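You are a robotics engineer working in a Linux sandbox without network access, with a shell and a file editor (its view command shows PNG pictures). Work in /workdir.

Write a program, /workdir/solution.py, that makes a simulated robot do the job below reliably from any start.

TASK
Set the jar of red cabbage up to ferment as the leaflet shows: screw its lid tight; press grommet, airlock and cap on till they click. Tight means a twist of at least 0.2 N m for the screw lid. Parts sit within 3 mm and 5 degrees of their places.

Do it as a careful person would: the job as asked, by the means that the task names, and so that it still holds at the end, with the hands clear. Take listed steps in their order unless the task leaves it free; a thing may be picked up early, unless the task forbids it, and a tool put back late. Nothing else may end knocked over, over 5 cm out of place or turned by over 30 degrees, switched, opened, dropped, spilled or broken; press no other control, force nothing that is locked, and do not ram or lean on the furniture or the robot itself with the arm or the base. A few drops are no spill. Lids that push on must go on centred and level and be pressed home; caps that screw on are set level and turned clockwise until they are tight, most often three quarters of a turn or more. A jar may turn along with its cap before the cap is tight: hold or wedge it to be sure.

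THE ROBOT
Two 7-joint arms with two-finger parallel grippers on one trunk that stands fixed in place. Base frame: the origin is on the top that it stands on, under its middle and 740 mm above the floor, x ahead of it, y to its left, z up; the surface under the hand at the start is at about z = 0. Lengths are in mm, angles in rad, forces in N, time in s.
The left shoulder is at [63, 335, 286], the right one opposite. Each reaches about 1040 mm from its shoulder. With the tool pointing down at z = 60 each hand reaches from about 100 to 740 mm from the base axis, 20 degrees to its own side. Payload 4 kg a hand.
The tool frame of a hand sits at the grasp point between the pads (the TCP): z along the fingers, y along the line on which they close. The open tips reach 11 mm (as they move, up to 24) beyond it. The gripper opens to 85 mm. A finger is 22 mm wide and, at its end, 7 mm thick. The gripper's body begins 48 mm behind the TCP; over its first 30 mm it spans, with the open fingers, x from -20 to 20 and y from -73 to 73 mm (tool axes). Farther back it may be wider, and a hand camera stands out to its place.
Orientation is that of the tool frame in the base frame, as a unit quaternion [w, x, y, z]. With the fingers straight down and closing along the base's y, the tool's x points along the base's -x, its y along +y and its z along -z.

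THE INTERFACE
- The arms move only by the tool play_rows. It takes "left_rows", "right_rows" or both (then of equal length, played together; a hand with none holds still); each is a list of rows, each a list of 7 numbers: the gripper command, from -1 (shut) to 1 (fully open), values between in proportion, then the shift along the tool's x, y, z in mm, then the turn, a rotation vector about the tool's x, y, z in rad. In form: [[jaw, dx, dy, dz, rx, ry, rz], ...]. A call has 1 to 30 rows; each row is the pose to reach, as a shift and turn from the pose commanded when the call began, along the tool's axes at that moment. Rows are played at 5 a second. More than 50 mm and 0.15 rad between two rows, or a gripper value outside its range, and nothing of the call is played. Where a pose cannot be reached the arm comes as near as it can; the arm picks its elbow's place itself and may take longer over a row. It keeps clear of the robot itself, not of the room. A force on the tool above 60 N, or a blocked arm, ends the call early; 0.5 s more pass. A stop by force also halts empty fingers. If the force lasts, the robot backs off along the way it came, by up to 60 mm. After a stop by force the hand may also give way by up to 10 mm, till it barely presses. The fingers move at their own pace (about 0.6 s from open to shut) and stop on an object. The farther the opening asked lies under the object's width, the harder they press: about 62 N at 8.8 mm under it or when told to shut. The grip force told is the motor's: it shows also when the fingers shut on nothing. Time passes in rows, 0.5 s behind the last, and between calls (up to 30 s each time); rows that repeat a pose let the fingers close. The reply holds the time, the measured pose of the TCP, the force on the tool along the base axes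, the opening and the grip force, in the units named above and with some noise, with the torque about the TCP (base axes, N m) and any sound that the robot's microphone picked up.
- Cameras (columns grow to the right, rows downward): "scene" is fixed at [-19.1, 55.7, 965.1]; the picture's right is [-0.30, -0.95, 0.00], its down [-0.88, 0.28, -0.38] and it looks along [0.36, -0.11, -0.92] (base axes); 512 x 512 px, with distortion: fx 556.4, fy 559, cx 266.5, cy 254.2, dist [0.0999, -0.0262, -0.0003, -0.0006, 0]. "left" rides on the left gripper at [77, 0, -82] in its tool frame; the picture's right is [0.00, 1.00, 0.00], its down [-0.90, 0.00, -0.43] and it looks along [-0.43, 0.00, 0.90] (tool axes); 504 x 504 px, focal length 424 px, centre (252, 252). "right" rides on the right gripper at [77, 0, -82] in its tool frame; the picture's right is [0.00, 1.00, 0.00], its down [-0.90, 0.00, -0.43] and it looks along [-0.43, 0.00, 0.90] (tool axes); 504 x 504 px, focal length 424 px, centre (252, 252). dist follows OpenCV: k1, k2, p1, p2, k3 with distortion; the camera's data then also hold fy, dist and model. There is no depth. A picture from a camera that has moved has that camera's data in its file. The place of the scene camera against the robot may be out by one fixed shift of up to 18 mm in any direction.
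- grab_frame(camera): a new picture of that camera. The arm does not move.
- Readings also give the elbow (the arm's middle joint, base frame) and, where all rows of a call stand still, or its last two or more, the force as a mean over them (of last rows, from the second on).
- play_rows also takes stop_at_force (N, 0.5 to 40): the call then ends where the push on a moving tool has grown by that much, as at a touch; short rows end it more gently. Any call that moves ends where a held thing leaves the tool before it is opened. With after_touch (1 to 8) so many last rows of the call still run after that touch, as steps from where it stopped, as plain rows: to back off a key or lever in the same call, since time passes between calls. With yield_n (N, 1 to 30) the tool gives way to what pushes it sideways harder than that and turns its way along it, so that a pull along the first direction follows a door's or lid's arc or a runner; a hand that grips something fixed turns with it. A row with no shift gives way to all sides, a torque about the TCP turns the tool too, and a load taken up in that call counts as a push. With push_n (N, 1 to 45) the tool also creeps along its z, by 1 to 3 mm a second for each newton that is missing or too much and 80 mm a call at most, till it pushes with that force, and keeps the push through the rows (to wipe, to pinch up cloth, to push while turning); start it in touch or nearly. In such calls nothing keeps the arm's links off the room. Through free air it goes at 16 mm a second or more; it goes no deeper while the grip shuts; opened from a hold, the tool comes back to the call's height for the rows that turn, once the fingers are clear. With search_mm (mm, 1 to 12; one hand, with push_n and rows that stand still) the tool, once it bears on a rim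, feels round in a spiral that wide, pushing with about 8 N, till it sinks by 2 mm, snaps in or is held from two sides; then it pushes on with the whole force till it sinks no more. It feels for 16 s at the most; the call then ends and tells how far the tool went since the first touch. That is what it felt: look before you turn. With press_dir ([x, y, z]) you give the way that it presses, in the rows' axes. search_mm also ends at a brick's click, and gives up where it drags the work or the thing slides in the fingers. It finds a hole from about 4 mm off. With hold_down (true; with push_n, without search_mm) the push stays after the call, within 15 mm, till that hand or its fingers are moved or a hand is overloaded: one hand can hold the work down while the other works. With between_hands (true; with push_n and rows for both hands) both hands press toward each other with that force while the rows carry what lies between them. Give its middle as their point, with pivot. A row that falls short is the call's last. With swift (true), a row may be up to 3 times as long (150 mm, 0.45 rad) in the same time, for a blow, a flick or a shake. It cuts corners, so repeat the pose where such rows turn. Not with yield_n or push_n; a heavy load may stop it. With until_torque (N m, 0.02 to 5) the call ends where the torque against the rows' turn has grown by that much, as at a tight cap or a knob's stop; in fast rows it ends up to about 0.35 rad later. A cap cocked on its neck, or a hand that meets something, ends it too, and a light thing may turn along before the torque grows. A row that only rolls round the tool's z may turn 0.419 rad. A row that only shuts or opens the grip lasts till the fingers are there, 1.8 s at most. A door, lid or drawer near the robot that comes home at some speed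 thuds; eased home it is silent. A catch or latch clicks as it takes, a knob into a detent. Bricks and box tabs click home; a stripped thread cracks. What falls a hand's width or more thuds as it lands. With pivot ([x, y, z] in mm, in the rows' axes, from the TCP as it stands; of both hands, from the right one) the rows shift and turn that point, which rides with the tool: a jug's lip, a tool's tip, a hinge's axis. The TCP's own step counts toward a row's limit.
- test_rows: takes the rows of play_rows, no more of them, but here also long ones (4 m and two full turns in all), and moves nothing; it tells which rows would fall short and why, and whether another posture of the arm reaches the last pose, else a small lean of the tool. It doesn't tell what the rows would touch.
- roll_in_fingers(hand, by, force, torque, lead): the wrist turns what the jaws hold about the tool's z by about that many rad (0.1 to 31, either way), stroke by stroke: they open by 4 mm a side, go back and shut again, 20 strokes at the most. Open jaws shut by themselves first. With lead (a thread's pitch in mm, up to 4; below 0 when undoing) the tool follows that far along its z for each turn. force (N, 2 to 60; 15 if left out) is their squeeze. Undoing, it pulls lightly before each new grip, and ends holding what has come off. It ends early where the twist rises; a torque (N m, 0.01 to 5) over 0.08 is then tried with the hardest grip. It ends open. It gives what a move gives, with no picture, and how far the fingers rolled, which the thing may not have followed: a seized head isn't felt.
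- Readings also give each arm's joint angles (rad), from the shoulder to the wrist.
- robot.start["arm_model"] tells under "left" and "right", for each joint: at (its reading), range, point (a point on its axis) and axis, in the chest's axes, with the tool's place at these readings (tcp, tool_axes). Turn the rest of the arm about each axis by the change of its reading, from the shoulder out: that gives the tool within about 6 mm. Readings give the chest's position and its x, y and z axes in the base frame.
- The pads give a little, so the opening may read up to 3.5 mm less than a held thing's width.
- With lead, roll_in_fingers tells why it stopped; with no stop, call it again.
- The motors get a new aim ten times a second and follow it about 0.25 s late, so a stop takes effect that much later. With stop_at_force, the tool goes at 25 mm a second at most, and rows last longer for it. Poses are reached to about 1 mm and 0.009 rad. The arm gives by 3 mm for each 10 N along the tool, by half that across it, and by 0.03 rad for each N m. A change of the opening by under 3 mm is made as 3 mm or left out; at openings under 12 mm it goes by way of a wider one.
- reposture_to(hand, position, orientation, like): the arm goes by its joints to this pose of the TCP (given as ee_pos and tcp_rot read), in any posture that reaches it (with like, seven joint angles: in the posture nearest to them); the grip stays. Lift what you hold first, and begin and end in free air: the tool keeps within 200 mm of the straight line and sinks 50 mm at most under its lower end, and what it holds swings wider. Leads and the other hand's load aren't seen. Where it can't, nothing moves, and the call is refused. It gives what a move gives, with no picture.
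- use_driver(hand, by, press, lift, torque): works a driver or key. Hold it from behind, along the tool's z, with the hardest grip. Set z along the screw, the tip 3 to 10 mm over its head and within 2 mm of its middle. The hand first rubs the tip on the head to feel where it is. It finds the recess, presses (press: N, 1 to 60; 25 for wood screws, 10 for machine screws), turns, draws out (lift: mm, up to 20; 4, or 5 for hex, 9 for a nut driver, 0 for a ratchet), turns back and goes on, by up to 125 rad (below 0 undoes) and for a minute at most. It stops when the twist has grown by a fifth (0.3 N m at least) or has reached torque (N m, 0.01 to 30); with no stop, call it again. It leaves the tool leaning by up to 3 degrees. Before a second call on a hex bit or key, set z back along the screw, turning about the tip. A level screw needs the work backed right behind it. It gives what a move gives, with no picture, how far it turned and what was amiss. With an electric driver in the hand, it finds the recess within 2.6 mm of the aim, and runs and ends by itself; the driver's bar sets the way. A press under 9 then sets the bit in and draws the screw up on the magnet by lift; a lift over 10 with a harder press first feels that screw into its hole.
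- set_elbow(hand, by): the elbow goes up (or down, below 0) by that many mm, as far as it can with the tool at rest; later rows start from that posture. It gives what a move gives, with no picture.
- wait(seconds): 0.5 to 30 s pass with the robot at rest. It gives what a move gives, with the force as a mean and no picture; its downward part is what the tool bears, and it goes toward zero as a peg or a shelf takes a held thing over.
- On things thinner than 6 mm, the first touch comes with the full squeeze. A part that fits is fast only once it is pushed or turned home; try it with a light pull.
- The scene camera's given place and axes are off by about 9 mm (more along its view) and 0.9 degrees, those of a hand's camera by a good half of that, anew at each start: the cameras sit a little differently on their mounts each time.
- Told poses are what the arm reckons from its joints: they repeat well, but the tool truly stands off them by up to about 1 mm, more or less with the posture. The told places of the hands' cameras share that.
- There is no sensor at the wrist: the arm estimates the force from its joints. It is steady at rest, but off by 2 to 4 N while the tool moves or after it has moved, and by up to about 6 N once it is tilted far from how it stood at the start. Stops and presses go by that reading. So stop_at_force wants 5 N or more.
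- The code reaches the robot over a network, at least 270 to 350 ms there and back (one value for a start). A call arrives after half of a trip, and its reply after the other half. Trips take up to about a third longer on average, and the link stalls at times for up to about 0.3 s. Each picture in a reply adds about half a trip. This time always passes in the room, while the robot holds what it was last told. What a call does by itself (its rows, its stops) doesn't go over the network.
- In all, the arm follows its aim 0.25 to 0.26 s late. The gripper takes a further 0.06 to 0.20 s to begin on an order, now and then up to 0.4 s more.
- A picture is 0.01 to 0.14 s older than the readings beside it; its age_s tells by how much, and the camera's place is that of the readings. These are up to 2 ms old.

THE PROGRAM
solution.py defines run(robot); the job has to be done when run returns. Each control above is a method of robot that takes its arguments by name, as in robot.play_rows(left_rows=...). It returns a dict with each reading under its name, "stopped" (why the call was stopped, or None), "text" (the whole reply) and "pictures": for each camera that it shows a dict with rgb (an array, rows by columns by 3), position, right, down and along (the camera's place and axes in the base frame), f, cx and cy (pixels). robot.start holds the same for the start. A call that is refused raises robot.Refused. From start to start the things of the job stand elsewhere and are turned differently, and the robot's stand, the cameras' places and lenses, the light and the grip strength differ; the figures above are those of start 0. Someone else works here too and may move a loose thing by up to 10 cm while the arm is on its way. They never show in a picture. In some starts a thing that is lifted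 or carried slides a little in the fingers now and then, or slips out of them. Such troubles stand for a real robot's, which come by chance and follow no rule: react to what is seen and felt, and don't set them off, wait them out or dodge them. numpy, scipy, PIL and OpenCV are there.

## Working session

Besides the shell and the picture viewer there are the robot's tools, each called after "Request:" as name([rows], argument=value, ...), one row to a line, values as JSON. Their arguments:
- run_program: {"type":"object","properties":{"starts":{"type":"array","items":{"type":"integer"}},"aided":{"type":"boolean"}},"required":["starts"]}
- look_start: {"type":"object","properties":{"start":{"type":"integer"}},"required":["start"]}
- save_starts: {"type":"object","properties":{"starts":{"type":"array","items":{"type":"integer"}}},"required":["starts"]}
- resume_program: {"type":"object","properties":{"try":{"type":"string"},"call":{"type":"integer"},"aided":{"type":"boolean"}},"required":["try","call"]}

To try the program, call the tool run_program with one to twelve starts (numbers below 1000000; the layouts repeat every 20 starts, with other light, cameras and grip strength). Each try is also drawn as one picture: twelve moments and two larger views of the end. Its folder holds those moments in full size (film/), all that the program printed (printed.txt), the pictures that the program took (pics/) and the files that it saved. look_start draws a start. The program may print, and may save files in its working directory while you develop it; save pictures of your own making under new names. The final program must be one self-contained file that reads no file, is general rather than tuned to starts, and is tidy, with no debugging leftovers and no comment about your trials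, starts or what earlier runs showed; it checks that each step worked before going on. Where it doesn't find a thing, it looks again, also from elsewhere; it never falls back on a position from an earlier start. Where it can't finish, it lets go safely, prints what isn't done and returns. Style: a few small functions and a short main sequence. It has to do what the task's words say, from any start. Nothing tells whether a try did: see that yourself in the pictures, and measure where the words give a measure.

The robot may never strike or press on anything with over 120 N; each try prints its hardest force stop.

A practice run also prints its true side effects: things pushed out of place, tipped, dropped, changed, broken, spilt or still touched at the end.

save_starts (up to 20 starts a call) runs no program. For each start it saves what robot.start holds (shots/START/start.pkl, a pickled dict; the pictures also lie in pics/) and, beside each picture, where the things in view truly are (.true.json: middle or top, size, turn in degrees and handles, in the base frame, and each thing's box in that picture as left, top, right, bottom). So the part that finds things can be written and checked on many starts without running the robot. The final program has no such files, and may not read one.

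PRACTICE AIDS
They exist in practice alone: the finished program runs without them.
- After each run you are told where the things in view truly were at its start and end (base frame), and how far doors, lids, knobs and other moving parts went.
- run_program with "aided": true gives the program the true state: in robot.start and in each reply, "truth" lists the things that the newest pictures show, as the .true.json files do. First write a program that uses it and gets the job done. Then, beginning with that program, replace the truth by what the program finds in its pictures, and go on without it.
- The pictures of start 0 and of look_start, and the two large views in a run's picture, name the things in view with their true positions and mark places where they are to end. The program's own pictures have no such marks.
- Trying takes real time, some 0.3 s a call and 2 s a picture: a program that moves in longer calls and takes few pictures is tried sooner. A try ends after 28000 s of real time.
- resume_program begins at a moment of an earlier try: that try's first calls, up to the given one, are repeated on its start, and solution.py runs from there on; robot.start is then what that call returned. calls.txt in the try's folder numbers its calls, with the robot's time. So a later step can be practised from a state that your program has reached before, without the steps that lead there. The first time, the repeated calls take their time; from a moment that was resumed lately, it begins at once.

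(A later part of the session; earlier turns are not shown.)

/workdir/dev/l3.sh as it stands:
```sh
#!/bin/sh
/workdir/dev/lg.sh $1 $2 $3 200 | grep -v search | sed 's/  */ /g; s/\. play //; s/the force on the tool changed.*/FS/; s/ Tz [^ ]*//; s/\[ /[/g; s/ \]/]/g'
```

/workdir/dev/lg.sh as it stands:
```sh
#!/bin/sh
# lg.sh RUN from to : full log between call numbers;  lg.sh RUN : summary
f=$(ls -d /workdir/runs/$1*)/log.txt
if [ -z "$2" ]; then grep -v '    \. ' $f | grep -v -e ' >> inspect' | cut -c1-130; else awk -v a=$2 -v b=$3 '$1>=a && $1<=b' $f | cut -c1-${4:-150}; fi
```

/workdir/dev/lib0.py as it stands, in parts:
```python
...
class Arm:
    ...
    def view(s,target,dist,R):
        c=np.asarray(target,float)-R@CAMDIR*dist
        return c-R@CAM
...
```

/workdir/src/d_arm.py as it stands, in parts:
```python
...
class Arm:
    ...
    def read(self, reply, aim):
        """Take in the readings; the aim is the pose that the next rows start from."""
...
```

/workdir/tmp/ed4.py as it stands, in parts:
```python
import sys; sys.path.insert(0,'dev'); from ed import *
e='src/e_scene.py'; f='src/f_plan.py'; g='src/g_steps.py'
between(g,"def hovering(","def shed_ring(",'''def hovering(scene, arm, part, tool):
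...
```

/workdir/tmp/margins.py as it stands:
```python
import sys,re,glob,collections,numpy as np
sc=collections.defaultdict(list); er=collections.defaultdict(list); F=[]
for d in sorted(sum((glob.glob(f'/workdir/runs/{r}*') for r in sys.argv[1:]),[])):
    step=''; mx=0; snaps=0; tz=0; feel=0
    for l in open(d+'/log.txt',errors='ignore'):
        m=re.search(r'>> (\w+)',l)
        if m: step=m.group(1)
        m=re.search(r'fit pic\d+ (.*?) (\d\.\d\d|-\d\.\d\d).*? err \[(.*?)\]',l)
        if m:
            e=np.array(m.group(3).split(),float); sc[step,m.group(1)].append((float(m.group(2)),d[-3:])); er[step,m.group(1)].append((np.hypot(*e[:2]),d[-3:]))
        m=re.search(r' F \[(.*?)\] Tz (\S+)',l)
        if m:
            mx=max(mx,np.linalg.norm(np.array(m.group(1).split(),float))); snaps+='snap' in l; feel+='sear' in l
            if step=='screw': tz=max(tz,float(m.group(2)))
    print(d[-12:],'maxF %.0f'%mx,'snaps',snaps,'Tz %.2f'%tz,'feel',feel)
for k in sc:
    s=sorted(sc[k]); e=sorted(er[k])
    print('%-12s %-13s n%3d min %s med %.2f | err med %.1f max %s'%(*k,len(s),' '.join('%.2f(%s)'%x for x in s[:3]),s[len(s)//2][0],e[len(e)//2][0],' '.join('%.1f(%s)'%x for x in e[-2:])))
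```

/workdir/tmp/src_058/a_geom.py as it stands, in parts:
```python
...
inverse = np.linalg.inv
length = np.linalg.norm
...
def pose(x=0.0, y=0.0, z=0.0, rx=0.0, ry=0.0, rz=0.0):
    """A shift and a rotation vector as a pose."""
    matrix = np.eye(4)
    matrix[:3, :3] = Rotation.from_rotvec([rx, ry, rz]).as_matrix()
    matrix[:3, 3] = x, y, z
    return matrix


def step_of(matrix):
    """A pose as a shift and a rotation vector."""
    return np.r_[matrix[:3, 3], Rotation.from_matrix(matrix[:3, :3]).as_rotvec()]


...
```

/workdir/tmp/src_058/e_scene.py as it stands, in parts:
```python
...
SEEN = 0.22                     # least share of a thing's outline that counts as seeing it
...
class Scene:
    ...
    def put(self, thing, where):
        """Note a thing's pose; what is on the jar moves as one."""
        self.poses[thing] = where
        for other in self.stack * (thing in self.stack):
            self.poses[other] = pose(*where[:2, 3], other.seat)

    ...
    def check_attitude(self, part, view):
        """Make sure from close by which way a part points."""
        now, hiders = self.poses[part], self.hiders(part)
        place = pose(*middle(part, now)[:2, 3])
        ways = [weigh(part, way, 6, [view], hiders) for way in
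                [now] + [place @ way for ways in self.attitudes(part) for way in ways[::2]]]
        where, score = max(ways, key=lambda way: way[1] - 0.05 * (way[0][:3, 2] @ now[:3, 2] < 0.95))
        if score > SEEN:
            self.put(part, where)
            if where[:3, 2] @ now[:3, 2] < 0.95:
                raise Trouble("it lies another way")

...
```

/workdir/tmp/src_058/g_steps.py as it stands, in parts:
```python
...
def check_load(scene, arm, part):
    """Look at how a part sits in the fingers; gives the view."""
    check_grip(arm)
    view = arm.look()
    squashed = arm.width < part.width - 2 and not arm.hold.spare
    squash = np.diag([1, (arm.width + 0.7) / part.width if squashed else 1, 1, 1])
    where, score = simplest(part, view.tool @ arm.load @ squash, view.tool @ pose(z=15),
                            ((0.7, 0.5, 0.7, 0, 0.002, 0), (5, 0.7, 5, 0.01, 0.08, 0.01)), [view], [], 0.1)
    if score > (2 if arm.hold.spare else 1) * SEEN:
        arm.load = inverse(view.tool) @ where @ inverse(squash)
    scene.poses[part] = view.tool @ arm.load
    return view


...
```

```bash
cd /workdir && dev/l3.sh 059_start133 264 340 | grep -v "repo\|grab" | cut -c1-150; grep -a "search airlock cup" runs/059_start133/log.txt
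```

```text
264 761 fit pic58 screw lid 0.56 moved [0. 0.1 0.] tilt 0.0 err [0.2 -0.6 0.] true [279.0, -99.0, 142.0] tilt 0
264 761 fit pic58 grommet 0.67/66/68 moved [0.1 0.1 0.4] tilt 0.0 err [0.3 -0.5 0.4] true [279.0, -99.0, 166.0] tilt 0
264 761 >> take airlock cup
264 761 plan right lean 1.00 open 50 handicap 0.0 tool z [4.2 -4. -8.1]
265 768 r [278.6 -100. 340.1] F [-1. 0.7 -1.4] w 85.0 g0 q [-0.1 0.] 
267 783 r [351.5 137.2 121.5] F [0.1 0.6 0.9] w 50.4 g0 q [-0. 1.3] stop 
268 783 attitude airlock cup 90.0 err [1. 0.2 0.] true [369.0, 127.0, 18.0] tilt 90
268 783 fit pic59 airlock cup 0.54 moved [0. 0. 0.] tilt 90.0 err [1. 0.2 0.] true [369.0, 127.0, 18.0] tilt 90
269 788 r [352.3 138.3 61.3] F [-1.1 -0.3 0.1] w 50.4 g0 q [-0. 1.3] stop 
270 788 fit pic60 airlock cup 0.47 moved [-0.1 -0.5 0.] tilt 90.0 err [1. -0.1 0.] true [369.0, 127.0, 18.0] tilt 90
271 790 r [352. 138.5 59.4] F [-0.3 0.2 0.4] w 50.4 g0 q [-0. 1.3] 
272 793 r [352.6 137.5 31.7] F [-0.6 1.8 0.7] w 50.4 g0 q [-0. 1.2] stop 
273 795 r [352.4 137.7 31.7] F [-0.6 1.7 0.8] w 36.0 g18 q [-0. 1.2] 
274 797 r [352.6 137.8 117.] F [-1.7 1.2 -0.7] w 31.5 g0 q [-0. 1.3] the held thing left the tool; the co
275 798 r [352.3 138.1 121.9] F [-1.7 0.4 -1.4] w 31.5 g0 q [-0. 1.3] 
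275 798 >> set_on right airlock cup
275 798 !! set_on it slipped out of the fingers
276 801 r [352.5 137.7 181.4] F [-1.5 2. -1.4] w 31.5 g0 q [-0. 1.4] 
276 801 >> survey 
277 803 r [351.7 137.9 340.5] F [0.1 0.3 -1.3] w 31.5 g0 q [-0. 1.6] 
279 813 l [60.2 639.5 380.] F [0.2 -0.2 0.4] w 85.0 g0 q [0.3 -0.] 
293 855 r [60. -640.2 380.2] F [0.8 1. 0.2] w 85.0 g0 q [0.3 -0.] 
305 886 >> take airlock cup
305 886 plan right lean 1.25 open 43 handicap 3.25 tool z [3.1 -2.5 -9.2]
307 929 r [320.9 129.3 123.4] F [0.3 -0.4 0.1] w 43.0 g0 q [-0. 1.7] stop 
308 929 attitude airlock cup 90.0 err [1.2 0.7 0.] true [348.0, 124.0, 18.0] tilt 90
308 929 fit pic73 airlock cup 0.55 moved [-0. -0. 0.] tilt 90.0 err [1.2 0.7 0.] true [348.0, 124.0, 18.0] tilt 90
309 934 r [322. 129.2 62.6] F [-0.5 0. 0.4] w 43.0 g0 q [-0. 1.6] stop 
310 934 fit pic74 airlock cup 0.43 moved [0.4 -0.2 0.] tilt 90.0 err [1.6 0.3 0.] true [348.0, 124.0, 18.0] tilt 90
311 936 r [322.1 129. 61.1] F [-1.1 0.2 0.8] w 43.0 g0 q [-0. 1.6] 
312 939 r [322.1 129.9 41.] F [-2. 0.2 -0.7] w 43.0 g0 q [0. 1.6] stop FS
313 940 r [322. 129.8 41.] F [-1.7 0.5 -1.1] w 43.0 g0 q [0. 1.6] stop FS
313 940 !! take the fingers met something on the way down
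314 943 r [322.1 128.8 101.3] F [-0.5 0.8 -2.4] w 43.0 g0 q [-0. 1.7] 
314 943 >> take airlock cup
314 943 plan right lean -0.80 open 43 handicap 4.0 tool z [6.9 -2. -6.9]
315 950 r [322.5 128.9 339.6] F [-1.5 -0.2 -2.7] w 43.0 g0 q [-0. 1.9] 
317 971 r [317.3 128.3 119.5] F [-0.8 0.7 0.] w 43.0 g0 q [0. -1.9] stop 
318 971 attitude airlock cup 90.0 err [-0.8 0.3 0.] true [348.0, 122.0, 18.0] tilt 90
318 971 fit pic75 airlock cup 0.58 moved [0. -0. 0.] tilt 90.0 err [-0.8 0.3 0.] true [348.0, 122.0, 18.0] tilt 90
319 976 r [315.1 126.3 59.2] F [-1.7 0.5 -0.5] w 43.0 g0 q [0.1 -2.] stop 
320 976 fit pic76 airlock cup 0.66 moved [-0.3 0. 0.] tilt 90.0 err [-1.1 0.2 0.] true [348.0, 122.0, 18.0] tilt 90
321 978 r [314.6 125.9 57.1] F [-1.1 0.7 -0.3] w 43.0 g0 q [0.1 -2.] 
322 982 r [314.6 126.6 32.6] F [-1.5 0.6 -2.1] w 43.0 g0 q [0.1 -2.1] stop FS
323 983 r [314.7 126. 30.2] F [-1.9 1.1 1.2] w 43.0 g0 q [0.1 -2.1] stop 
324 985 r [314.5 126.3 29.8] F [-0.7 1.4 0.] w 35.3 g18 q [0.1 -2.1] 
325 987 r [314.4 125. 120.3] F [-0.9 -0.7 -2.3] w 35.3 g18 q [0.1 -1.9] 
325 987 >> set_on right airlock cup
326 987 fit pic77 airlock cup 0.61/61/59 moved [1.2 0.4 1.3] tilt 89.8 err [-0.8 0.7 1.5] true [348.0, 120.0, 108.0] tilt 90
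327 990 r [314.3 124.7 340.7] F [-1. 0.4 -3.6] w 35.3 g18 q [0. -1.5] 
329 996 r [304.9 -43.7 258.6] F [-2.4 -1. 0.6] w 35.3 g18 q [-0. -0.8] 
330 996 fit pic78 airlock cup 0.70/70/67 moved [0.2 -0. 0.1] tilt 28.9 err [1.5 -0.6 1.1] true [310.0, -45.0, 223.0] tilt 29
330 996 fit pic78 screw lid 0.59 moved [0.3 -0.4 0.] tilt 0.0 err [0.5 -0.1 0.] true [279.0, -99.0, 142.0] tilt 0
331 999 r [290.1 -101.5 259.2] F [-0.2 0.2 -0.2] w 35.3 g18 q [-0. -0.5] 
332 999 fit pic79 airlock cup 0.57/57/59 moved [0.4 -0.3 -0.] tilt 0.0 err [2. -1.7 0.5] true [278.0, -98.0, 225.0] tilt 0
332 999 fit pic79 screw lid 0.55 moved [0.6 -0.5 0.] tilt 0.0 err [1. -0.6 0.] true [279.0, -99.0, 142.0] tilt 0
333 1001 r [290.7 -102.2 256.8] F [-0.9 -0.1 -0.1] w 35.3 g18 q [-0. -0.5] 
334 1005 r [290.6 -102.4 225.5] F [-0.4 -0.7 2.] w 35.3 g18 q [-0. -0.5] stop FS
335 1007 r [290.6 -102.4 225.5] F [-0.6 -0.6 0.8] w 44.4 g0 q [-0. -0.5] 
336 1008 r [290.2 -102.3 271.3] F [-2. -0.5 -2.2] w 44.4 g0 q [-0. -0.5] 
336 1008 >> press right airlock cup
336 1008 >> inspect right airlock cup 
337 1010 r [290. -102. 339.7] F [-1.9 -1.5 -0.4] w 44.4 g0 q [-0. -0.6] 
339 1014 r [279.7 -99.7 284.8] F [-0.6 -0.2 0.2] w 85.0 g0 q [-0.1 0.] 
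340 1014 fit pic80 screw lid 0.56 moved [-0.8 0.7 0.] tilt 0.0 err [0.2 0.1 0.] true [279.0, -99.0, 142.0] tilt 0
340 1014 fit pic80 airlock cup 0.67/66/67 moved [0.1 0.2 0.1] tilt 0.0 err [1.3 0.3 1.6] true [278.0, -99.0, 191.0] tilt 0
 28    78 search airlock cup (array([369. , 126.9,  18. ]), 90)  37 5 29 0
 28    78 search airlock cup (array([369., 127.,  18.]), 90)  46 5 34 0
 63   219 search airlock cup (array([369.1, 126.9,  18. ]), 90)  46 0 35 6
305   886 search airlock cup (array([348.3, 124.2,  18. ]), 90)  36 4 47 7 0 0 13 0 0 0
```

```bash
cd /workdir && python - <<'EOF'
import sys; sys.path.insert(0,'dev'); from ed import *
sub('src/e_scene.py','''        """Make sure from close by which way a part points."""''','''        """Make sure from close by which way a part points; its turn round its own axis is kept."""''')
sub('src/e_scene.py','''        if score > SEEN:
            self.put(part, where)
            if where[:3, 2]''','''        if score > SEEN:
            self.put(part, where @ pose(rz=step_of(inverse(where) @ now)[5]))
            if where[:3, 2]''')
sub('src/g_steps.py','''    """Look at how a part sits in the fingers; gives the view."""''','''    """Look at how a part sits in the fingers, believing a slide only if it is plain to see; gives the view."""''')
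sub('src/g_steps.py','''    if score > (2 if arm.hold.spare else 1) * SEEN:
        arm.load''','''    slid = length((where - view.tool @ arm.load)[:3, 3]) > 1.5
    if score > (2 if slid or arm.hold.spare else 1) * SEEN:
        arm.load''')
EOF
cat > tmp/u42.py <<'EOF'
exec(open('/workdir/dev/vt.py').read())
rng=np.random.default_rng(0)
for k in range(6):
    now=pose(100,50,18,rz=rng.uniform(-3,3))@pose(ry=np.pi/2)@pose(rz=[0,1,2,3.1,-3.14,-2][k])
    where=pose(1,1,0,rz=0.1)@now@pose(rz=-[0,1,2,3.1,-3.14,-2][k])
    new=where@pose(rz=step_of(inverse(where)@now)[5]); print(step_of(inverse(now)@new)[3:])
EOF
python tmp/u42.py; ./build.sh dev
```

```text
[-0.1 -0.   0. ]
[-0.05  0.08 -0.  ]
[ 0.04  0.09 -0.  ]
[ 0.1  0.  -0. ]
[ 0.1 -0.   0. ]
[ 0.04 -0.09  0.  ]
1451 solution.py
```

Request:
run_program(starts=[129,134,135,136,137,138,139,140,141,142,143,149], aided=true)

```text
start 129: the program ran to its end; ended at 951 s after 342 calls; force stops 0; side effects: none; picture: runs/060_start129/film.png
truly, at the start (base frame, mm): jar of red cabbage middle [306.0, 48.0, 70.0], turned -110.0 degrees; press grid middle [387.0, -221.0, 16.0], turned -110.0 degrees; stoneware weight middle [458.0, -105.0, 13.0], turned -165.0 degrees; sealing ring middle [179.0, 219.0, 19.0], turned -80.0 degrees; float middle [165.0, 34.0, 17.0], turned 164.0 degrees; screw lid middle [141.0, -84.0, 22.0], turned -75.0 degrees; grommet middle [292.0, 211.0, 36.0], turned -80.0 degrees; airlock cup middle [195.0, 357.0, 18.0], turned -113.0 degrees; airlock cap middle [320.0, 374.0, 8.0], turned 43.0 degrees; leaflet middle [529.0, 180.0, 133.0], turned -90.0 degrees; leaflet middle [721.0, 230.0, 133.0], turned 90.0 degrees
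truly, at the end (base frame, mm): jar of red cabbage middle [307.0, 49.0, 70.0], turned -109.0 degrees; stoneware weight middle [306.0, 49.0, 122.0], turned -164.0 degrees; float middle [307.0, 50.0, 204.0], turned 162.0 degrees; screw lid middle [307.0, 49.0, 142.0], turned 98.0 degrees; grommet middle [307.0, 49.0, 166.0], turned -76.0 degrees; airlock cup middle [307.0, 49.0, 190.0], turned 179.0 degrees; airlock cap middle [307.0, 49.0, 222.0], turned 41.0 degrees; copper hopper middle [255.0, -440.0, 144.0], turned -90.0 degrees; scrap tray middle [240.0, -605.0, 14.0], turned -90.0 degrees; coffee mill middle [255.0, -440.0, 103.0], turned -90.0 degrees; grounds drawer middle [237.0, -440.0, 44.0], turned -90.0 degrees

start 134: the program ran to its end; ended at 894 s after 332 calls; force stops 0; side effects: none; picture: runs/060_start134/film.png
truly, at the start (base frame, mm): jar of red cabbage middle [340.0, -56.0, 70.0], turned -75.0 degrees; press grid middle [96.0, -217.0, 16.0], turned 29.0 degrees; stoneware weight middle [428.0, -205.0, 13.0], turned -98.0 degrees; sealing ring middle [222.0, 86.0, 19.0], turned -91.0 degrees; float middle [204.0, 287.0, 17.0], turned 165.0 degrees; screw lid middle [117.0, -102.0, 22.0], turned 103.0 degrees; grommet middle [331.0, 57.0, 36.0], turned -91.0 degrees; airlock cup middle [379.0, 196.0, 18.0], turned 45.0 degrees; airlock cap middle [112.0, 138.0, 8.0], turned 95.0 degrees; leaflet middle [529.0, 80.0, 133.0], turned -90.0 degrees; leaflet middle [721.0, 130.0, 133.0], turned 90.0 degrees; drying rest middle [267.0, 85.0, 17.0], turned -91.0 degrees
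truly, at the end (base frame, mm): jar of red cabbage middle [340.0, -56.0, 70.0], turned -75.0 degrees; stoneware weight middle [339.0, -57.0, 122.0], turned -98.0 degrees; float middle [340.0, -56.0, 204.0], turned 163.0 degrees; screw lid middle [340.0, -56.0, 142.0], turned -84.0 degrees; grommet middle [340.0, -56.0, 166.0], turned -90.0 degrees; airlock cup middle [340.0, -56.0, 190.0], turned 151.0 degrees; airlock cap middle [340.0, -56.0, 222.0], turned 95.0 degrees; knurled nut middle [255.0, -540.0, 205.0], turned -90.0 degrees; copper hopper middle [255.0, -540.0, 144.0], turned -90.0 degrees; coffee mill middle [255.0, -540.0, 103.0], turned -90.0 degrees; grounds drawer middle [237.0, -540.0, 44.0], turned -90.0 degrees; scrap tray middle [240.0, -705.0, 14.0], turned -90.0 degrees

start 135: the program ran to its end; ended at 1015 s after 375 calls; force stops 0; side effects: none; picture: runs/060_start135/film.png
truly, at the start (base frame, mm): jar of red cabbage middle [318.0, -42.0, 70.0], turned -92.0 degrees; press grid middle [363.0, -284.0, 16.0], turned -21.0 degrees; stoneware weight middle [176.0, -82.0, 13.0], turned 8.0 degrees; sealing ring middle [197.0, 103.0, 19.0], turned -77.0 degrees; float middle [227.0, 341.0, 17.0], turned -160.0 degrees; screw lid middle [197.0, -258.0, 22.0], turned 76.0 degrees; grommet middle [310.0, 101.0, 36.0], turned -77.0 degrees; airlock cup middle [266.0, 305.0, 18.0], turned -82.0 degrees; airlock cap middle [314.0, 226.0, 8.0], turned -90.0 degrees; leaflet middle [529.0, 80.0, 133.0], turned -90.0 degrees; drying rest middle [241.0, 113.0, 17.0], turned -77.0 degrees; leaflet middle [721.0, 130.0, 133.0], turned 90.0 degrees
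truly, at the end (base frame, mm): jar of red cabbage middle [318.0, -42.0, 70.0], turned -92.0 degrees; press grid middle [317.0, -40.0, 121.0], turned -20.0 degrees; stoneware weight middle [316.0, -40.0, 122.0], turned 10.0 degrees; float middle [319.0, -40.0, 204.0], turned -159.0 degrees; screw lid middle [318.0, -42.0, 142.0], turned -112.0 degrees; grommet middle [318.0, -42.0, 166.0], turned -75.0 degrees; airlock cup middle [318.0, -42.0, 190.0], turned 150.0 degrees; airlock cap middle [318.0, -42.0, 222.0], turned -92.0 degrees; knurled nut middle [255.0, -540.0, 205.0], turned -90.0 degrees; copper hopper middle [255.0, -540.0, 144.0], turned -90.0 degrees; coffee mill middle [255.0, -540.0, 103.0], turned -90.0 degrees; grounds drawer middle [237.0, -540.0, 44.0], turned -90.0 degrees; scrap tray middle [240.0, -705.0, 14.0], turned -90.0 degrees
weight: the weight is not where it was

start 136: the program ran to its end; ended at 880 s after 334 calls; force stops 0; side effects: none; picture: runs/060_start136/film.png
truly, at the start (base frame, mm): jar of red cabbage middle [302.0, -60.0, 70.0], turned -74.0 degrees; press grid middle [155.0, -31.0, 16.0], turned -132.0 degrees; stoneware weight middle [330.0, -241.0, 13.0], turned -6.0 degrees; sealing ring middle [260.0, 100.0, 19.0], turned -90.0 degrees; float middle [164.0, 260.0, 17.0], turned 156.0 degrees; screw lid middle [232.0, -277.0, 22.0], turned -178.0 degrees; grommet middle [370.0, 73.0, 36.0], turned -90.0 degrees; airlock cup middle [349.0, 288.0, 18.0], turned 77.0 degrees; airlock cap middle [315.0, 193.0, 8.0], turned 69.0 degrees; leaflet middle [519.0, 57.0, 133.0], turned -88.0 degrees; drying rest middle [305.0, 100.0, 17.0], turned -90.0 degrees; leaflet middle [721.0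, 130.0, 133.0], turned 90.0 degrees; orange t-shirt middle [757.0, -269.0, 36.0], its own corners (two of the hem, then the upper outer ends) [[836.0, -264.0, 5.0], [764.0, -272.0, 5.0], [708.0, -171.0, 5.0], [812.0, -346.0, 5.0]], the middle of its top edge [673.0, -246.0, 9.0], 20% lying open; knurled nut middle [255.0, -540.0, 205.0], turned -90.0 degrees
truly, at the end (base frame, mm): jar of red cabbage middle [303.0, -57.0, 70.0], turned -71.0 degrees; stoneware weight middle [303.0, -58.0, 122.0], turned -3.0 degrees; float middle [303.0, -57.0, 204.0], turned 158.0 degrees; screw lid middle [303.0, -57.0, 142.0], turned -3.0 degrees; grommet middle [303.0, -57.0, 166.0], turned -90.0 degrees; airlock cup middle [303.0, -57.0, 190.0], turned 152.0 degrees; airlock cap middle [303.0, -57.0, 222.0], turned 69.0 degrees; knurled nut middle [255.0, -540.0, 205.0], turned -90.0 degrees; copper hopper middle [255.0, -540.0, 144.0], turned -90.0 degrees; coffee mill middle [255.0, -540.0, 103.0], turned -90.0 degrees; grounds drawer middle [237.0, -540.0, 44.0], turned -90.0 degrees; scrap tray middle [240.0, -705.0, 14.0], turned -90.0 degrees

start 137: the program ran to its end; ended at 895 s after 333 calls; force stops 0; side effects: none; picture: runs/060_start137/film.png
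truly, at the start (base frame, mm): jar of red cabbage middle [309.0, -63.0, 70.0], turned -100.0 degrees; press grid middle [376.0, -354.0, 16.0], turned -65.0 degrees; stoneware weight middle [318.0, -266.0, 13.0], turned -82.0 degrees; sealing ring middle [242.0, 122.0, 19.0], turned -115.0 degrees; float middle [162.0, 248.0, 17.0], turned -125.0 degrees; screw lid middle [152.0, -191.0, 22.0], turned 98.0 degrees; grommet middle [330.0, 50.0, 36.0], turned -115.0 degrees; airlock cup middle [174.0, -38.0, 18.0], turned -147.0 degrees; airlock cap middle [321.0, 258.0, 8.0], turned -10.0 degrees; leaflet middle [525.0, 68.0, 133.0], turned -89.0 degrees; drying rest middle [283.0, 102.0, 17.0], turned -115.0 degrees; leaflet middle [721.0, 130.0, 133.0], turned 90.0 degrees; orange t-shirt middle [757.0, -269.0, 36.0], its own corners (two of the hem, then the upper outer ends) [[836.0, -265.0, 5.0], [764.0, -273.0, 5.0], [708.0, -171.0, 5.0], [812.0, -346.0, 5.0]], the middle of its top edge [673.0, -246.0, 9.0], 20% lying open
truly, at the end (base frame, mm): jar of red cabbage middle [309.0, -64.0, 70.0], turned -101.0 degrees; float middle [310.0, -63.0, 205.0], turned -123.0 degrees; screw lid middle [309.0, -64.0, 142.0], turned -83.0 degrees; grommet middle [309.0, -64.0, 166.0], turned -114.0 degrees; airlock cup middle [309.0, -64.0, 190.0], turned 61.0 degrees; airlock cap middle [309.0, -64.0, 222.0], turned -9.0 degrees; copper hopper middle [255.0, -540.0, 144.0], turned -90.0 degrees; coffee mill middle [255.0, -540.0, 103.0], turned -90.0 degrees; grounds drawer middle [237.0, -540.0, 44.0], turned -90.0 degrees; scrap tray middle [240.0, -705.0, 14.0], turned -90.0 degrees

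start 138: the program ran to its end; ended at 884 s after 336 calls; force stops 0; side effects: none; picture: runs/060_start138/film.png
truly, at the start (base frame, mm): jar of red cabbage middle [285.0, -114.0, 70.0], turned -90.0 degrees; press grid middle [319.0, -265.0, 16.0], turned -62.0 degrees; stoneware weight middle [95.0, -184.0, 13.0], turned 174.0 degrees; sealing ring middle [174.0, 75.0, 19.0], turned -111.0 degrees; float middle [215.0, 189.0, 17.0], turned 47.0 degrees; screw lid middle [206.0, -262.0, 22.0], turned -153.0 degrees; grommet middle [267.0, 11.0, 36.0], turned -111.0 degrees; airlock cup middle [247.0, 183.0, 18.0], turned -73.0 degrees; airlock cap middle [329.0, 118.0, 8.0], turned -32.0 degrees; leaflet middle [479.0, 30.0, 133.0], turned -90.0 degrees; leaflet middle [671.0, 80.0, 133.0], turned 90.0 degrees; drying rest middle [216.0, 59.0, 17.0], turned -111.0 degrees; orange t-shirt middle [707.0, -319.0, 36.0], its own corners (two of the hem, then the upper outer ends) [[786.0, -314.0, 5.0], [714.0, -322.0, 5.0], [658.0, -221.0, 5.0], [762.0, -396.0, 5.0]], the middle of its top edge [623.0, -296.0, 9.0], 20% lying open
truly, at the end (base frame, mm): jar of red cabbage middle [286.0, -115.0, 70.0], turned -91.0 degrees; float middle [286.0, -114.0, 205.0], turned 50.0 degrees; screw lid middle [286.0, -115.0, 142.0], turned 24.0 degrees; grommet middle [286.0, -115.0, 166.0], turned -106.0 degrees; airlock cup middle [286.0, -115.0, 190.0], turned -73.0 degrees; airlock cap middle [286.0, -115.0, 222.0], turned -32.0 degrees; knurled nut middle [205.0, -590.0, 205.0], turned -90.0 degrees; copper hopper middle [205.0, -590.0, 144.0], turned -90.0 degrees; coffee mill middle [205.0, -590.0, 103.0], turned -90.0 degrees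; grounds drawer middle [187.0, -590.0, 44.0], turned -90.0 degrees; scrap tray middle [190.0, -755.0, 14.0], turned -90.0 degrees; new burr middle [170.0, -460.0, 41.0], turned -90.0 degrees

start 139: the program ran to its end; ended at 933 s after 336 calls; force stops 0; side effects: none; picture: runs/060_start139/film.png
truly, at the start (base frame, mm): jar of red cabbage middle [231.0, -90.0, 70.0], turned -99.0 degrees; press grid middle [308.0, -229.0, 16.0], turned 4.0 degrees; stoneware weight middle [400.0, -336.0, 13.0], turned 64.0 degrees; sealing ring middle [183.0, 47.0, 19.0], turned -89.0 degrees; float middle [123.0, 259.0, 17.0], turned -34.0 degrees; screw lid middle [260.0, -343.0, 22.0], turned 76.0 degrees; grommet middle [294.0, 22.0, 36.0], turned -89.0 degrees; airlock cup middle [208.0, -212.0, 18.0], turned -115.0 degrees; airlock cap middle [77.0, 200.0, 8.0], turned 112.0 degrees; leaflet middle [467.0, 4.0, 133.0], turned -88.0 degrees; drying rest middle [228.0, 48.0, 17.0], turned -89.0 degrees
truly, at the end (base frame, mm): jar of red cabbage middle [232.0, -90.0, 70.0], turned -98.0 degrees; float middle [233.0, -89.0, 204.0], turned -35.0 degrees; screw lid middle [232.0, -90.0, 142.0], turned -110.0 degrees; grommet middle [232.0, -90.0, 166.0], turned -91.0 degrees; airlock cup middle [232.0, -90.0, 190.0], turned 96.0 degrees; airlock cap middle [232.0, -90.0, 222.0], turned 112.0 degrees; knurled nut middle [205.0, -590.0, 205.0], turned -90.0 degrees; copper hopper middle [205.0, -590.0, 144.0], turned -90.0 degrees; coffee mill middle [205.0, -590.0, 103.0], turned -90.0 degrees; grounds drawer middle [187.0, -590.0, 44.0], turned -90.0 degrees; scrap tray middle [190.0, -755.0, 14.0], turned -90.0 degrees; new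 burr middle [170.0, -460.0, 41.0], turned -90.0 degrees

start 140: the program ran to its end; ended at 948 s after 357 calls; force stops 0; side effects: none; picture: runs/060_start140/film.png
truly, at the start (base frame, mm): jar of red cabbage middle [268.0, -102.0, 70.0], turned -90.0 degrees; press grid middle [478.0, -232.0, 16.0], turned 173.0 degrees; stoneware weight middle [384.0, -371.0, 13.0], turned 63.0 degrees; sealing ring middle [186.0, 112.0, 19.0], turned -90.0 degrees; float middle [430.0, -145.0, 17.0], turned -90.0 degrees; screw lid middle [301.0, -233.0, 22.0], turned -8.0 degrees; grommet middle [296.0, 86.0, 36.0], turned -90.0 degrees; airlock cup middle [321.0, 183.0, 18.0], turned 48.0 degrees; airlock cap middle [156.0, -37.0, 8.0], turned 179.0 degrees; leaflet middle [454.0, 94.0, 133.0], turned -90.0 degrees; knurled nut middle [255.0, -590.0, 205.0], turned -90.0 degrees; copper hopper middle [255.0, -590.0, 144.0], turned -90.0 degrees; leaflet middle [529.0, -740.0, 133.0], turned -90.0 degrees; coffee mill middle [255.0, -590.0, 103.0], turned -90.0 degrees; orange t-shirt middle [757.0, -319.0, 36.0], its own corners (two of the hem, then the upper outer ends) [[836.0, -314.0, 5.0], [764.0, -322.0, 5.0], [708.0, -221.0, 5.0], [812.0, -396.0, 5.0]], the middle of its top edge [673.0, -296.0, 9.0], 20% lying open; enamel basin middle [760.0, -310.0, 40.0], turned 90.0 degrees
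truly, at the end (base frame, mm): jar of red cabbage middle [269.0, -102.0, 70.0], turned -89.0 degrees; screw lid middle [269.0, -102.0, 142.0], turned 168.0 degrees; grommet middle [269.0, -102.0, 166.0], turned -90.0 degrees; airlock cup middle [269.0, -102.0, 190.0], turned -176.0 degrees; airlock cap middle [269.0, -102.0, 222.0], turned -167.0 degrees; knurled nut middle [255.0, -590.0, 205.0], turned -90.0 degrees; copper hopper middle [255.0, -590.0, 144.0], turned -90.0 degrees; coffee mill middle [255.0, -590.0, 103.0], turned -90.0 degrees; grounds drawer middle [237.0, -590.0, 44.0], turned -90.0 degrees; scrap tray middle [240.0, -755.0, 14.0], turned -90.0 degrees; new burr middle [220.0, -460.0, 41.0], turned -90.0 degrees

start 141: the program ran to its end; ended at 999 s after 369 calls; force stops 0; side effects: none; picture: runs/060_start141/film.png
truly, at the start (base frame, mm): jar of red cabbage middle [280.0, -29.0, 70.0], turned -88.0 degrees; press grid middle [355.0, -247.0, 16.0], turned -90.0 degrees; stoneware weight middle [181.0, -161.0, 13.0], turned -171.0 degrees; sealing ring middle [260.0, 100.0, 19.0], turned -90.0 degrees; float middle [182.0, 239.0, 17.0], turned 13.0 degrees; screw lid middle [226.0, -281.0, 22.0], turned 58.0 degrees; grommet middle [370.0, 73.0, 36.0], turned -90.0 degrees; airlock cup middle [247.0, 191.0, 18.0], turned 142.0 degrees; airlock cap middle [134.0, -26.0, 8.0], turned -89.0 degrees; leaflet middle [529.0, 80.0, 133.0], turned -90.0 degrees; drying rest middle [305.0, 100.0, 17.0], turned -90.0 degrees; new burr middle [220.0, -410.0, 41.0], turned -90.0 degrees; orange t-shirt middle [757.0, -269.0, 36.0], its own corners (two of the hem, then the upper outer ends) [[836.0, -265.0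, 5.0], [764.0, -273.0, 5.0], [708.0, -171.0, 5.0], [812.0, -346.0, 5.0]], the middle of its top edge [673.0, -246.0, 9.0], 20% lying open; enamel basin middle [760.0, -260.0, 40.0], turned 90.0 degrees
truly, at the end (base frame, mm): jar of red cabbage middle [282.0, -29.0, 70.0], turned -88.0 degrees; screw lid middle [282.0, -29.0, 142.0], turned -130.0 degrees; grommet middle [282.0, -29.0, 166.0], turned -91.0 degrees; airlock cup middle [282.0, -29.0, 190.0], turned 166.0 degrees; airlock cap middle [282.0, -29.0, 222.0], turned -90.0 degrees; knurled nut middle [255.0, -540.0, 205.0], turned -90.0 degrees; copper hopper middle [255.0, -540.0, 144.0], turned -90.0 degrees; coffee mill middle [255.0, -540.0, 103.0], turned -90.0 degrees; grounds drawer middle [237.0, -540.0, 44.0], turned -90.0 degrees; scrap tray middle [240.0, -705.0, 14.0], turned -90.0 degrees
weight: the weight is not where it was

start 142: the program ran to its end; ended at 897 s after 338 calls; force stops 0; side effects: none; picture: runs/060_start142/film.png
truly, at the start (base frame, mm): jar of red cabbage middle [325.0, 14.0, 70.0], turned -111.0 degrees; press grid middle [445.0, -201.0, 16.0], turned 171.0 degrees; stoneware weight middle [285.0, -226.0, 13.0], turned 79.0 degrees; sealing ring middle [260.0, 150.0, 19.0], turned -90.0 degrees; float middle [166.0, 223.0, 17.0], turned -128.0 degrees; screw lid middle [104.0, -133.0, 22.0], turned -109.0 degrees; grommet middle [370.0, 123.0, 36.0], turned -90.0 degrees; airlock cup middle [249.0, 238.0, 18.0], turned -10.0 degrees; airlock cap middle [200.0, -19.0, 8.0], turned -127.0 degrees; leaflet middle [521.0, 122.0, 133.0], turned -92.0 degrees; drying rest middle [305.0, 150.0, 17.0], turned -90.0 degrees; orange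 t-shirt middle [757.0, -219.0, 36.0], its own corners (two of the hem, then the upper outer ends) [[836.0, -214.0, 5.0], [764.0, -222.0, 5.0], [708.0, -121.0, 5.0], [812.0, -296.0, 5.0]], the middle of its top edge [673.0, -196.0, 9.0], 20% lying open; knurled nut middle [255.0, -490.0, 205.0], turned -90.0 degrees; enamel basin middle [760.0, -210.0, 40.0], turned 90.0 degrees; copper hopper middle [255.0, -490.0, 144.0], turned -90.0 degrees; leaflet middle [721.0, 180.0, 133.0], turned 90.0 degrees
truly, at the end (base frame, mm): jar of red cabbage middle [325.0, 15.0, 70.0], turned -111.0 degrees; screw lid middle [325.0, 15.0, 142.0], turned 63.0 degrees; grommet middle [325.0, 15.0, 166.0], turned -90.0 degrees; airlock cup middle [325.0, 15.0, 190.0], turned 166.0 degrees; airlock cap middle [325.0, 15.0, 222.0], turned -127.0 degrees; knurled nut middle [255.0, -490.0, 205.0], turned -90.0 degrees; copper hopper middle [255.0, -490.0, 144.0], turned -90.0 degrees; coffee mill middle [255.0, -490.0, 103.0], turned -90.0 degrees; grounds drawer middle [237.0, -490.0, 44.0], turned -90.0 degrees; scrap tray middle [240.0, -655.0, 14.0], turned -90.0 degrees

start 143: the program ran to its end; ended at 906 s after 334 calls; force stops 0; side effects: none; picture: runs/060_start143/film.png
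truly, at the start (base frame, mm): jar of red cabbage middle [301.0, 64.0, 70.0], turned -95.0 degrees; press grid middle [403.0, -176.0, 16.0], turned -14.0 degrees; stoneware weight middle [305.0, -236.0, 13.0], turned 117.0 degrees; sealing ring middle [256.0, 210.0, 19.0], turned -88.0 degrees; float middle [30.0, 125.0, 17.0], turned 179.0 degrees; screw lid middle [173.0, -60.0, 22.0], turned 178.0 degrees; grommet middle [367.0, 186.0, 36.0], turned -88.0 degrees; airlock cup middle [272.0, 357.0, 18.0], turned -53.0 degrees; airlock cap middle [192.0, 56.0, 8.0], turned 24.0 degrees; leaflet middle [518.0, 166.0, 133.0], turned -88.0 degrees; leaflet middle [721.0, 230.0, 133.0], turned 90.0 degrees; knurled nut middle [255.0, -440.0, 205.0], turned -90.0 degrees; drying rest middle [301.0, 211.0, 17.0], turned -88.0 degrees; orange t-shirt middle [757.0, -169.0, 36.0], its own corners (two of the hem, then the upper outer ends) [[836.0, -164.0, 5.0], [764.0, -172.0, 5.0], [708.0, -71.0, 5.0], [812.0, -246.0, 5.0]], the middle of its top edge [673.0, -146.0, 9.0], 20% lying open; new burr middle [220.0, -310.0, 41.0], turned -90.0 degrees; copper hopper middle [255.0, -440.0, 144.0], turned -90.0 degrees
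truly, at the end (base frame, mm): jar of red cabbage middle [301.0, 65.0, 70.0], turned -95.0 degrees; stoneware weight middle [300.0, 64.0, 122.0], turned 117.0 degrees; screw lid middle [301.0, 65.0, 142.0], turned -5.0 degrees; grommet middle [301.0, 65.0, 168.0], turned -90.0 degrees; airlock cup middle [301.0, 65.0, 191.0], turned 165.0 degrees; airlock cap middle [301.0, 65.0, 223.0], turned 25.0 degrees; copper hopper middle [255.0, -440.0, 144.0], turned -90.0 degrees; scrap tray middle [240.0, -605.0, 14.0], turned -90.0 degrees; coffee mill middle [255.0, -440.0, 103.0], turned -90.0 degrees; grounds drawer middle [237.0, -440.0, 44.0], turned -90.0 degrees

start 149: the program ran to its end; ended at 1044 s after 365 calls; force stops 0; side effects: none; picture: runs/060_start149/film.png
truly, at the start (base frame, mm): jar of red cabbage middle [306.0, 48.0, 70.0], turned -110.0 degrees; press grid middle [387.0, -221.0, 16.0], turned -110.0 degrees; stoneware weight middle [458.0, -105.0, 13.0], turned -165.0 degrees; sealing ring middle [179.0, 219.0, 19.0], turned -80.0 degrees; float middle [165.0, 34.0, 17.0], turned 164.0 degrees; screw lid middle [141.0, -84.0, 22.0], turned -75.0 degrees; grommet middle [292.0, 211.0, 36.0], turned -80.0 degrees; airlock cup middle [195.0, 357.0, 18.0], turned -113.0 degrees; airlock cap middle [320.0, 374.0, 8.0], turned 43.0 degrees; leaflet middle [529.0, 180.0, 133.0], turned -90.0 degrees; drying rest middle [223.0, 226.0, 17.0], turned -80.0 degrees; leaflet middle [721.0, 230.0, 133.0], turned 90.0 degrees
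truly, at the end (base frame, mm): jar of red cabbage middle [307.0, 48.0, 70.0], turned -110.0 degrees; stoneware weight middle [306.0, 47.0, 122.0], turned -165.0 degrees; float middle [307.0, 48.0, 204.0], turned 162.0 degrees; screw lid middle [307.0, 48.0, 142.0], turned 97.0 degrees; grommet middle [307.0, 48.0, 166.0], turned -78.0 degrees; airlock cup middle [307.0, 48.0, 190.0], turned -177.0 degrees; airlock cap middle [307.0, 48.0, 222.0], turned 43.0 degrees; copper hopper middle [255.0, -440.0, 144.0], turned -90.0 degrees; scrap tray middle [240.0, -605.0, 14.0], turned -90.0 degrees; coffee mill middle [255.0, -440.0, 103.0], turned -90.0 degrees; grounds drawer middle [237.0, -440.0, 44.0], turned -90.0 degrees
screw lid: the screw lid is not where it was
```

```bash
cd /workdir; python tmp/margins.py 060 | head -12; n=$(grep -a ">> set_on .* grommet" runs/060_start143/log.txt | head -1 | awk '{print $1}'); dev/l3.sh 060_start143 $n $((n+62)) | grep -v "repo\|grab" | cut -c1-150
```

```text
060_start129 maxF 38 snaps 3 Tz 0.00 feel 2
060_start134 maxF 39 snaps 3 Tz 0.00 feel 0
060_start135 maxF 38 snaps 3 Tz 0.00 feel 2
060_start136 maxF 40 snaps 3 Tz 0.00 feel 1
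060_start137 maxF 39 snaps 3 Tz 0.00 feel 0
060_start138 maxF 38 snaps 3 Tz 0.00 feel 1
060_start139 maxF 39 snaps 3 Tz 0.00 feel 1
060_start140 maxF 39 snaps 3 Tz 0.00 feel 1
060_start141 maxF 38 snaps 3 Tz 0.00 feel 0
060_start142 maxF 39 snaps 3 Tz 0.00 feel 0
060_start143 maxF 40 snaps 3 Tz 0.00 feel 1
060_start149 maxF 41 snaps 3 Tz 0.00 feel 0
202 614 r [366.6 185.2 150.5] F [-0.8 -0.6 2.6] w 20.0 g9 q [-0. 0.5] 
202 614 >> set_on right grommet
203 614 fit pic40 grommet 0.64/63/67 moved [-0. 0.1 -0.3] tilt 0.5 err [-1.2 -0.1 -0.] true [367.0, 185.0, 126.0] tilt 0
204 617 r [366.7 185.5 274.5] F [-1.5 0.1 2.1] w 20.0 g9 q [-0.1 0.5] 
205 619 r [300.3 9. 274.5] F [0. -1.2 0.9] w 20.0 g9 q [-0.1 0.6] 
206 619 fit pic41 grommet 0.72/72/75 moved [-0.1 -0.3 -0.6] tilt 0.7 err [-0.5 -1.2 -0.6] true [300.0, 10.0, 250.0] tilt 0
206 619 fit pic41 screw lid 0.77 moved [-0.5 -0.2 0.] tilt 0.0 err [-0.7 -0.9 0.] true [301.0, 65.0, 142.0] tilt 0
207 622 r [300.3 64.7 212.4] F [-0.4 -2.3 1.6] w 23.6 g19 q [-0. 0.5] 
208 622 fit pic42 grommet 0.62/61/67 moved [0.2 1.2 1.8] tilt 0.0 err [-0.5 -0.2 1.4] true [300.0, 65.0, 188.0] tilt 0
208 622 fit pic42 screw lid 0.49 moved [0.2 -0.2 0.] tilt 0.0 err [-0.6 -1.1 0.] true [301.0, 65.0, 142.0] tilt 0
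209 624 r [300. 62.7 208.9] F [1. -0.1 2.4] w 24.8 g29 q [-0. 0.5] 
210 626 r [299.9 62.6 197.4] F [-0.4 -1.6 3.4] w 24.8 g29 q [-0. 0.5] stop FS
211 628 r [300. 62.7 197.4] F [-0.7 1. 2.1] w 24.8 g29 q [-0. 0.5] stop FS
212 634 r [301.7 64. 191.9] F [0.7 0.1 4.] w 24.8 g29 q [-0.1 0.5] push,sear it sank and bears again, or is held from two sides; the commanded pose is
213 636 r [301.7 63.9 191.9] F [1. 0.1 2.8] w 34.0 g0 q [-0.1 0.5] 
214 637 r [301.4 63.4 223.6] F [-1.9 0.5 0.6] w 34.0 g0 q [-0.1 0.5] 
214 637 >> press right grommet
214 637 >> inspect right grommet 
215 640 r [301.6 63.8 339.7] F [1.1 0. 1.3] w 34.0 g0 q [-0.1 0.5] 
217 644 r [300.4 63.9 232.5] F [2.8 0. 1.5] w 85.1 g0 q [-0. 0.] 
218 644 fit pic43 screw lid 0.58 moved [-0.3 0.1 0.] tilt 0.0 err [-0.9 -1. 0.] true [301.0, 65.0, 142.0] tilt 0
218 644 fit pic43 grommet 0.76/76/76 moved [0.6 0.4 1.] tilt 0.0 err [-1.2 0.5 0.5] true [302.0, 64.0, 168.0] tilt 0
219 647 r [300.4 64.1 209.8] F [1.3 -0.7 0.8] w 0.0 g23 q [-0. 0.] 
220 649 r [300.4 64.1 200.4] F [-0.7 0.4 2.4] w 0.0 g20 q [-0. 0.] stop FS
221 650 r [300.5 64.3 200.3] F [-0.5 0. 5.3] w 0.0 g19 q [-0. 0.] 
222 652 r [300.1 64.7 200.6] F [0.3 -1. 8.9] w 0.0 g19 q [-0. 0.] 
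223 654 r [300.1 64.7 200.5] F [-0.5 -1.6 14.2] w 0.0 g19 q [-0. 0.] 
224 655 r [300.1 64.2 199.4] F [-0.2 -4.3 16.7] w 0.0 g20 q [-0. 0.] snap 
225 658 r [298.9 64.7 251.4] F [-0.2 -1.2 -0.4] w 0.0 g23 q [-0. -0.] 
225 658 >> inspect right grommet 
226 660 r [298.8 64.5 340.] F [0.3 -0.5 0.9] w 0.0 g24 q [-0. -0.] 
228 663 r [300. 64.1 229.9] F [-0.7 0. 1.6] w 85.1 g0 q [-0. -0.] 
229 663 fit pic44 screw lid 0.55 moved [0.3 -0. 0.] tilt 0.0 err [-0.5 -1. 0.] true [301.0, 65.0, 142.0] tilt 0
229 663 fit pic44 grommet 0.77/76/77 moved [0.1 0.3 0.5] tilt 0.0 err [-0.4 -0.7 0.5] true [301.0, 65.0, 166.0] tilt 0
229 663 >> take airlock cup
229 663 plan right lean 1.25 open 50 handicap 0.25 tool z [-1.9 2.5 -9.5]
230 670 r [299.9 63.7 340.4] F [-1.8 -2.9 0.1] w 85.1 g0 q [-0. -0.] 
232 686 r [282.1 343.1 123.7] F [-0.8 -1.7 2.5] w 50.4 g0 q [0. -1.9] stop 
233 686 attitude airlock cup 90.0 err [-0.7 1. 0.] true [272.0, 357.0, 18.0] tilt 90
233 686 fit pic45 airlock cup 0.74 moved [-0. 0. 0.] tilt 90.0 err [-0.7 1. 0.] true [272.0, 357.0, 18.0] tilt 90
234 691 r [282.1 343.9 63.7] F [-0.5 -1.1 2.3] w 50.4 g0 q [-0. -1.9] stop 
235 691 fit pic46 airlock cup 0.79 moved [-0.2 0.2 0.] tilt 90.0 err [-0.9 1.1 0.] true [272.0, 357.0, 18.0] tilt 90
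236 693 r [282. 344.3 61.4] F [0.3 -2.3 1.9] w 50.4 g0 q [-0. -1.9] 
237 696 r [281.3 344.3 33.4] F [-2.1 -0.3 1.6] w 50.4 g0 q [-0. -1.9] stop 
238 698 r [281.7 344.5 33.6] F [-2.5 1.2 2.3] w 35.3 g17 q [-0. -1.9] 
239 700 r [281.6 344.2 124.1] F [0.2 -0.3 0.6] w 35.3 g17 q [0. -1.9] 
239 700 >> set_on right airlock cup
240 700 fit pic47 airlock cup 0.77/76/78 moved [0.5 -0.6 1.4] tilt 90.0 err [-1.2 -0.1 0.4] true [272.0, 357.0, 109.0] tilt 90
241 704 r [259.3 297.2 339.8] F [-2.2 -2.9 2.1] w 35.3 g17 q [0. -2.1] 
243 710 r [230.2 -10.2 278.3] F [-0.5 -1. 1.4] w 35.3 g17 q [-0.1 -2.2] 
244 710 fit pic48 airlock cup 0.63/63/64 moved [-0.1 0.1 0.3] tilt 28.7 err [-2.3 0.6 -0.1] true [236.0, -12.0, 257.0] tilt 29
244 710 fit pic48 screw lid 0.59 moved [-0.7 0.9 0.] tilt 0.0 err [-1.2 -0.1 0.] true [301.0, 65.0, 142.0] tilt 0
245 713 r [286.1 68.2 241.9] F [-0.1 0.5 2.3] w 35.3 g17 q [0.1 -2.5] 
246 713 fit pic49 airlock cup 0.52/51/53 moved [-0.2 0. 0.1] tilt 0.3 err [-1.7 0.6 -1.1] true [300.0, 64.0, 226.0] tilt 1
246 713 fit pic49 screw lid 0.57 moved [-0.7 0.1 0.] tilt 0.0 err [-1.9 -0. 0.] true [301.0, 65.0, 142.0] tilt 0
247 715 r [285.4 68.9 240.1] F [-0.2 -0.8 2.2] w 35.3 g18 q [0.1 -2.5] 
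248 719 r [286.4 68.6 207.1] F [-1.9 0.9 3.5] w 35.3 g17 q [0.1 -2.6] stop FS
249 720 r [285.4 68. 207.4] F [-1.6 0. 1.9] w 44.5 g0 q [0.1 -2.6] 
250 722 r [286. 67.7 252.8] F [-2. -0.4 4.6] w 44.5 g0 q [0.1 -2.5] 
250 722 >> press right airlock cup
250 722 >> inspect right airlock cup 
251 724 r [285.6 68.8 340.5] F [-1.5 1.1 3.] w 44.5 g0 q [0.1 -2.3] 
253 734 r [299.1 65.1 286.] F [-1.6 0.8 1.2] w 85.1 g0 q [-0. -0.] 
254 734 fit pic50 screw lid 0.55 moved [1.7 -0.7 0.] tilt 0.0 err [-0.2 -0.7 0.] true [301.0, 65.0, 142.0] tilt 0
254 734 fit pic50 airlock cup 0.78/77/77 moved [-0.4 0. -1.1] tilt 0.0 err [-0.6 0.3 0.4] true [301.0, 64.0, 191.0] tilt 0
255 736 r [300.5 63.7 261.9] F [-1.9 -1.5 0.9] w 22.0 g0 q [-0. -0.] 
256 738 r [300.7 64.4 250.7] F [-0.4 -0.9 3.6] w 22.0 g0 q [-0. -0.] stop FS
257 739 r [300.8 64.6 250.6] F [-0.9 -1.6 6.2] w 22.0 g0 q [-0. -0.] 
258 741 r [301.3 65. 250.7] F [-1.2 -1.9 9.5] w 22.0 g0 q [-0. -0.] 
259 742 r [301.7 64.9 250.4] F [-1.8 -2.2 12.8] w 22.0 g0 q [-0.1 -0.] 
260 744 r [301.3 65. 250.3] F [-0.6 -2.8 17.] w 22.0 g0 q [-0.1 -0.] 
261 745 r [301.2 64.5 249.3] F [-1.2 -2.9 20.4] w 22.3 g1 q [-0.1 -0.] snap 
262 748 r [301.7 63.7 300.] F [-0.2 0.3 0.] w 22.0 g0 q [-0.1 -0.] 
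262 748 >> inspect right airlock cup 
263 750 r [302.2 64. 339.7] F [-0.3 -0.3 1.5] w 22.0 g0 q [-0.1 -0.] 
```

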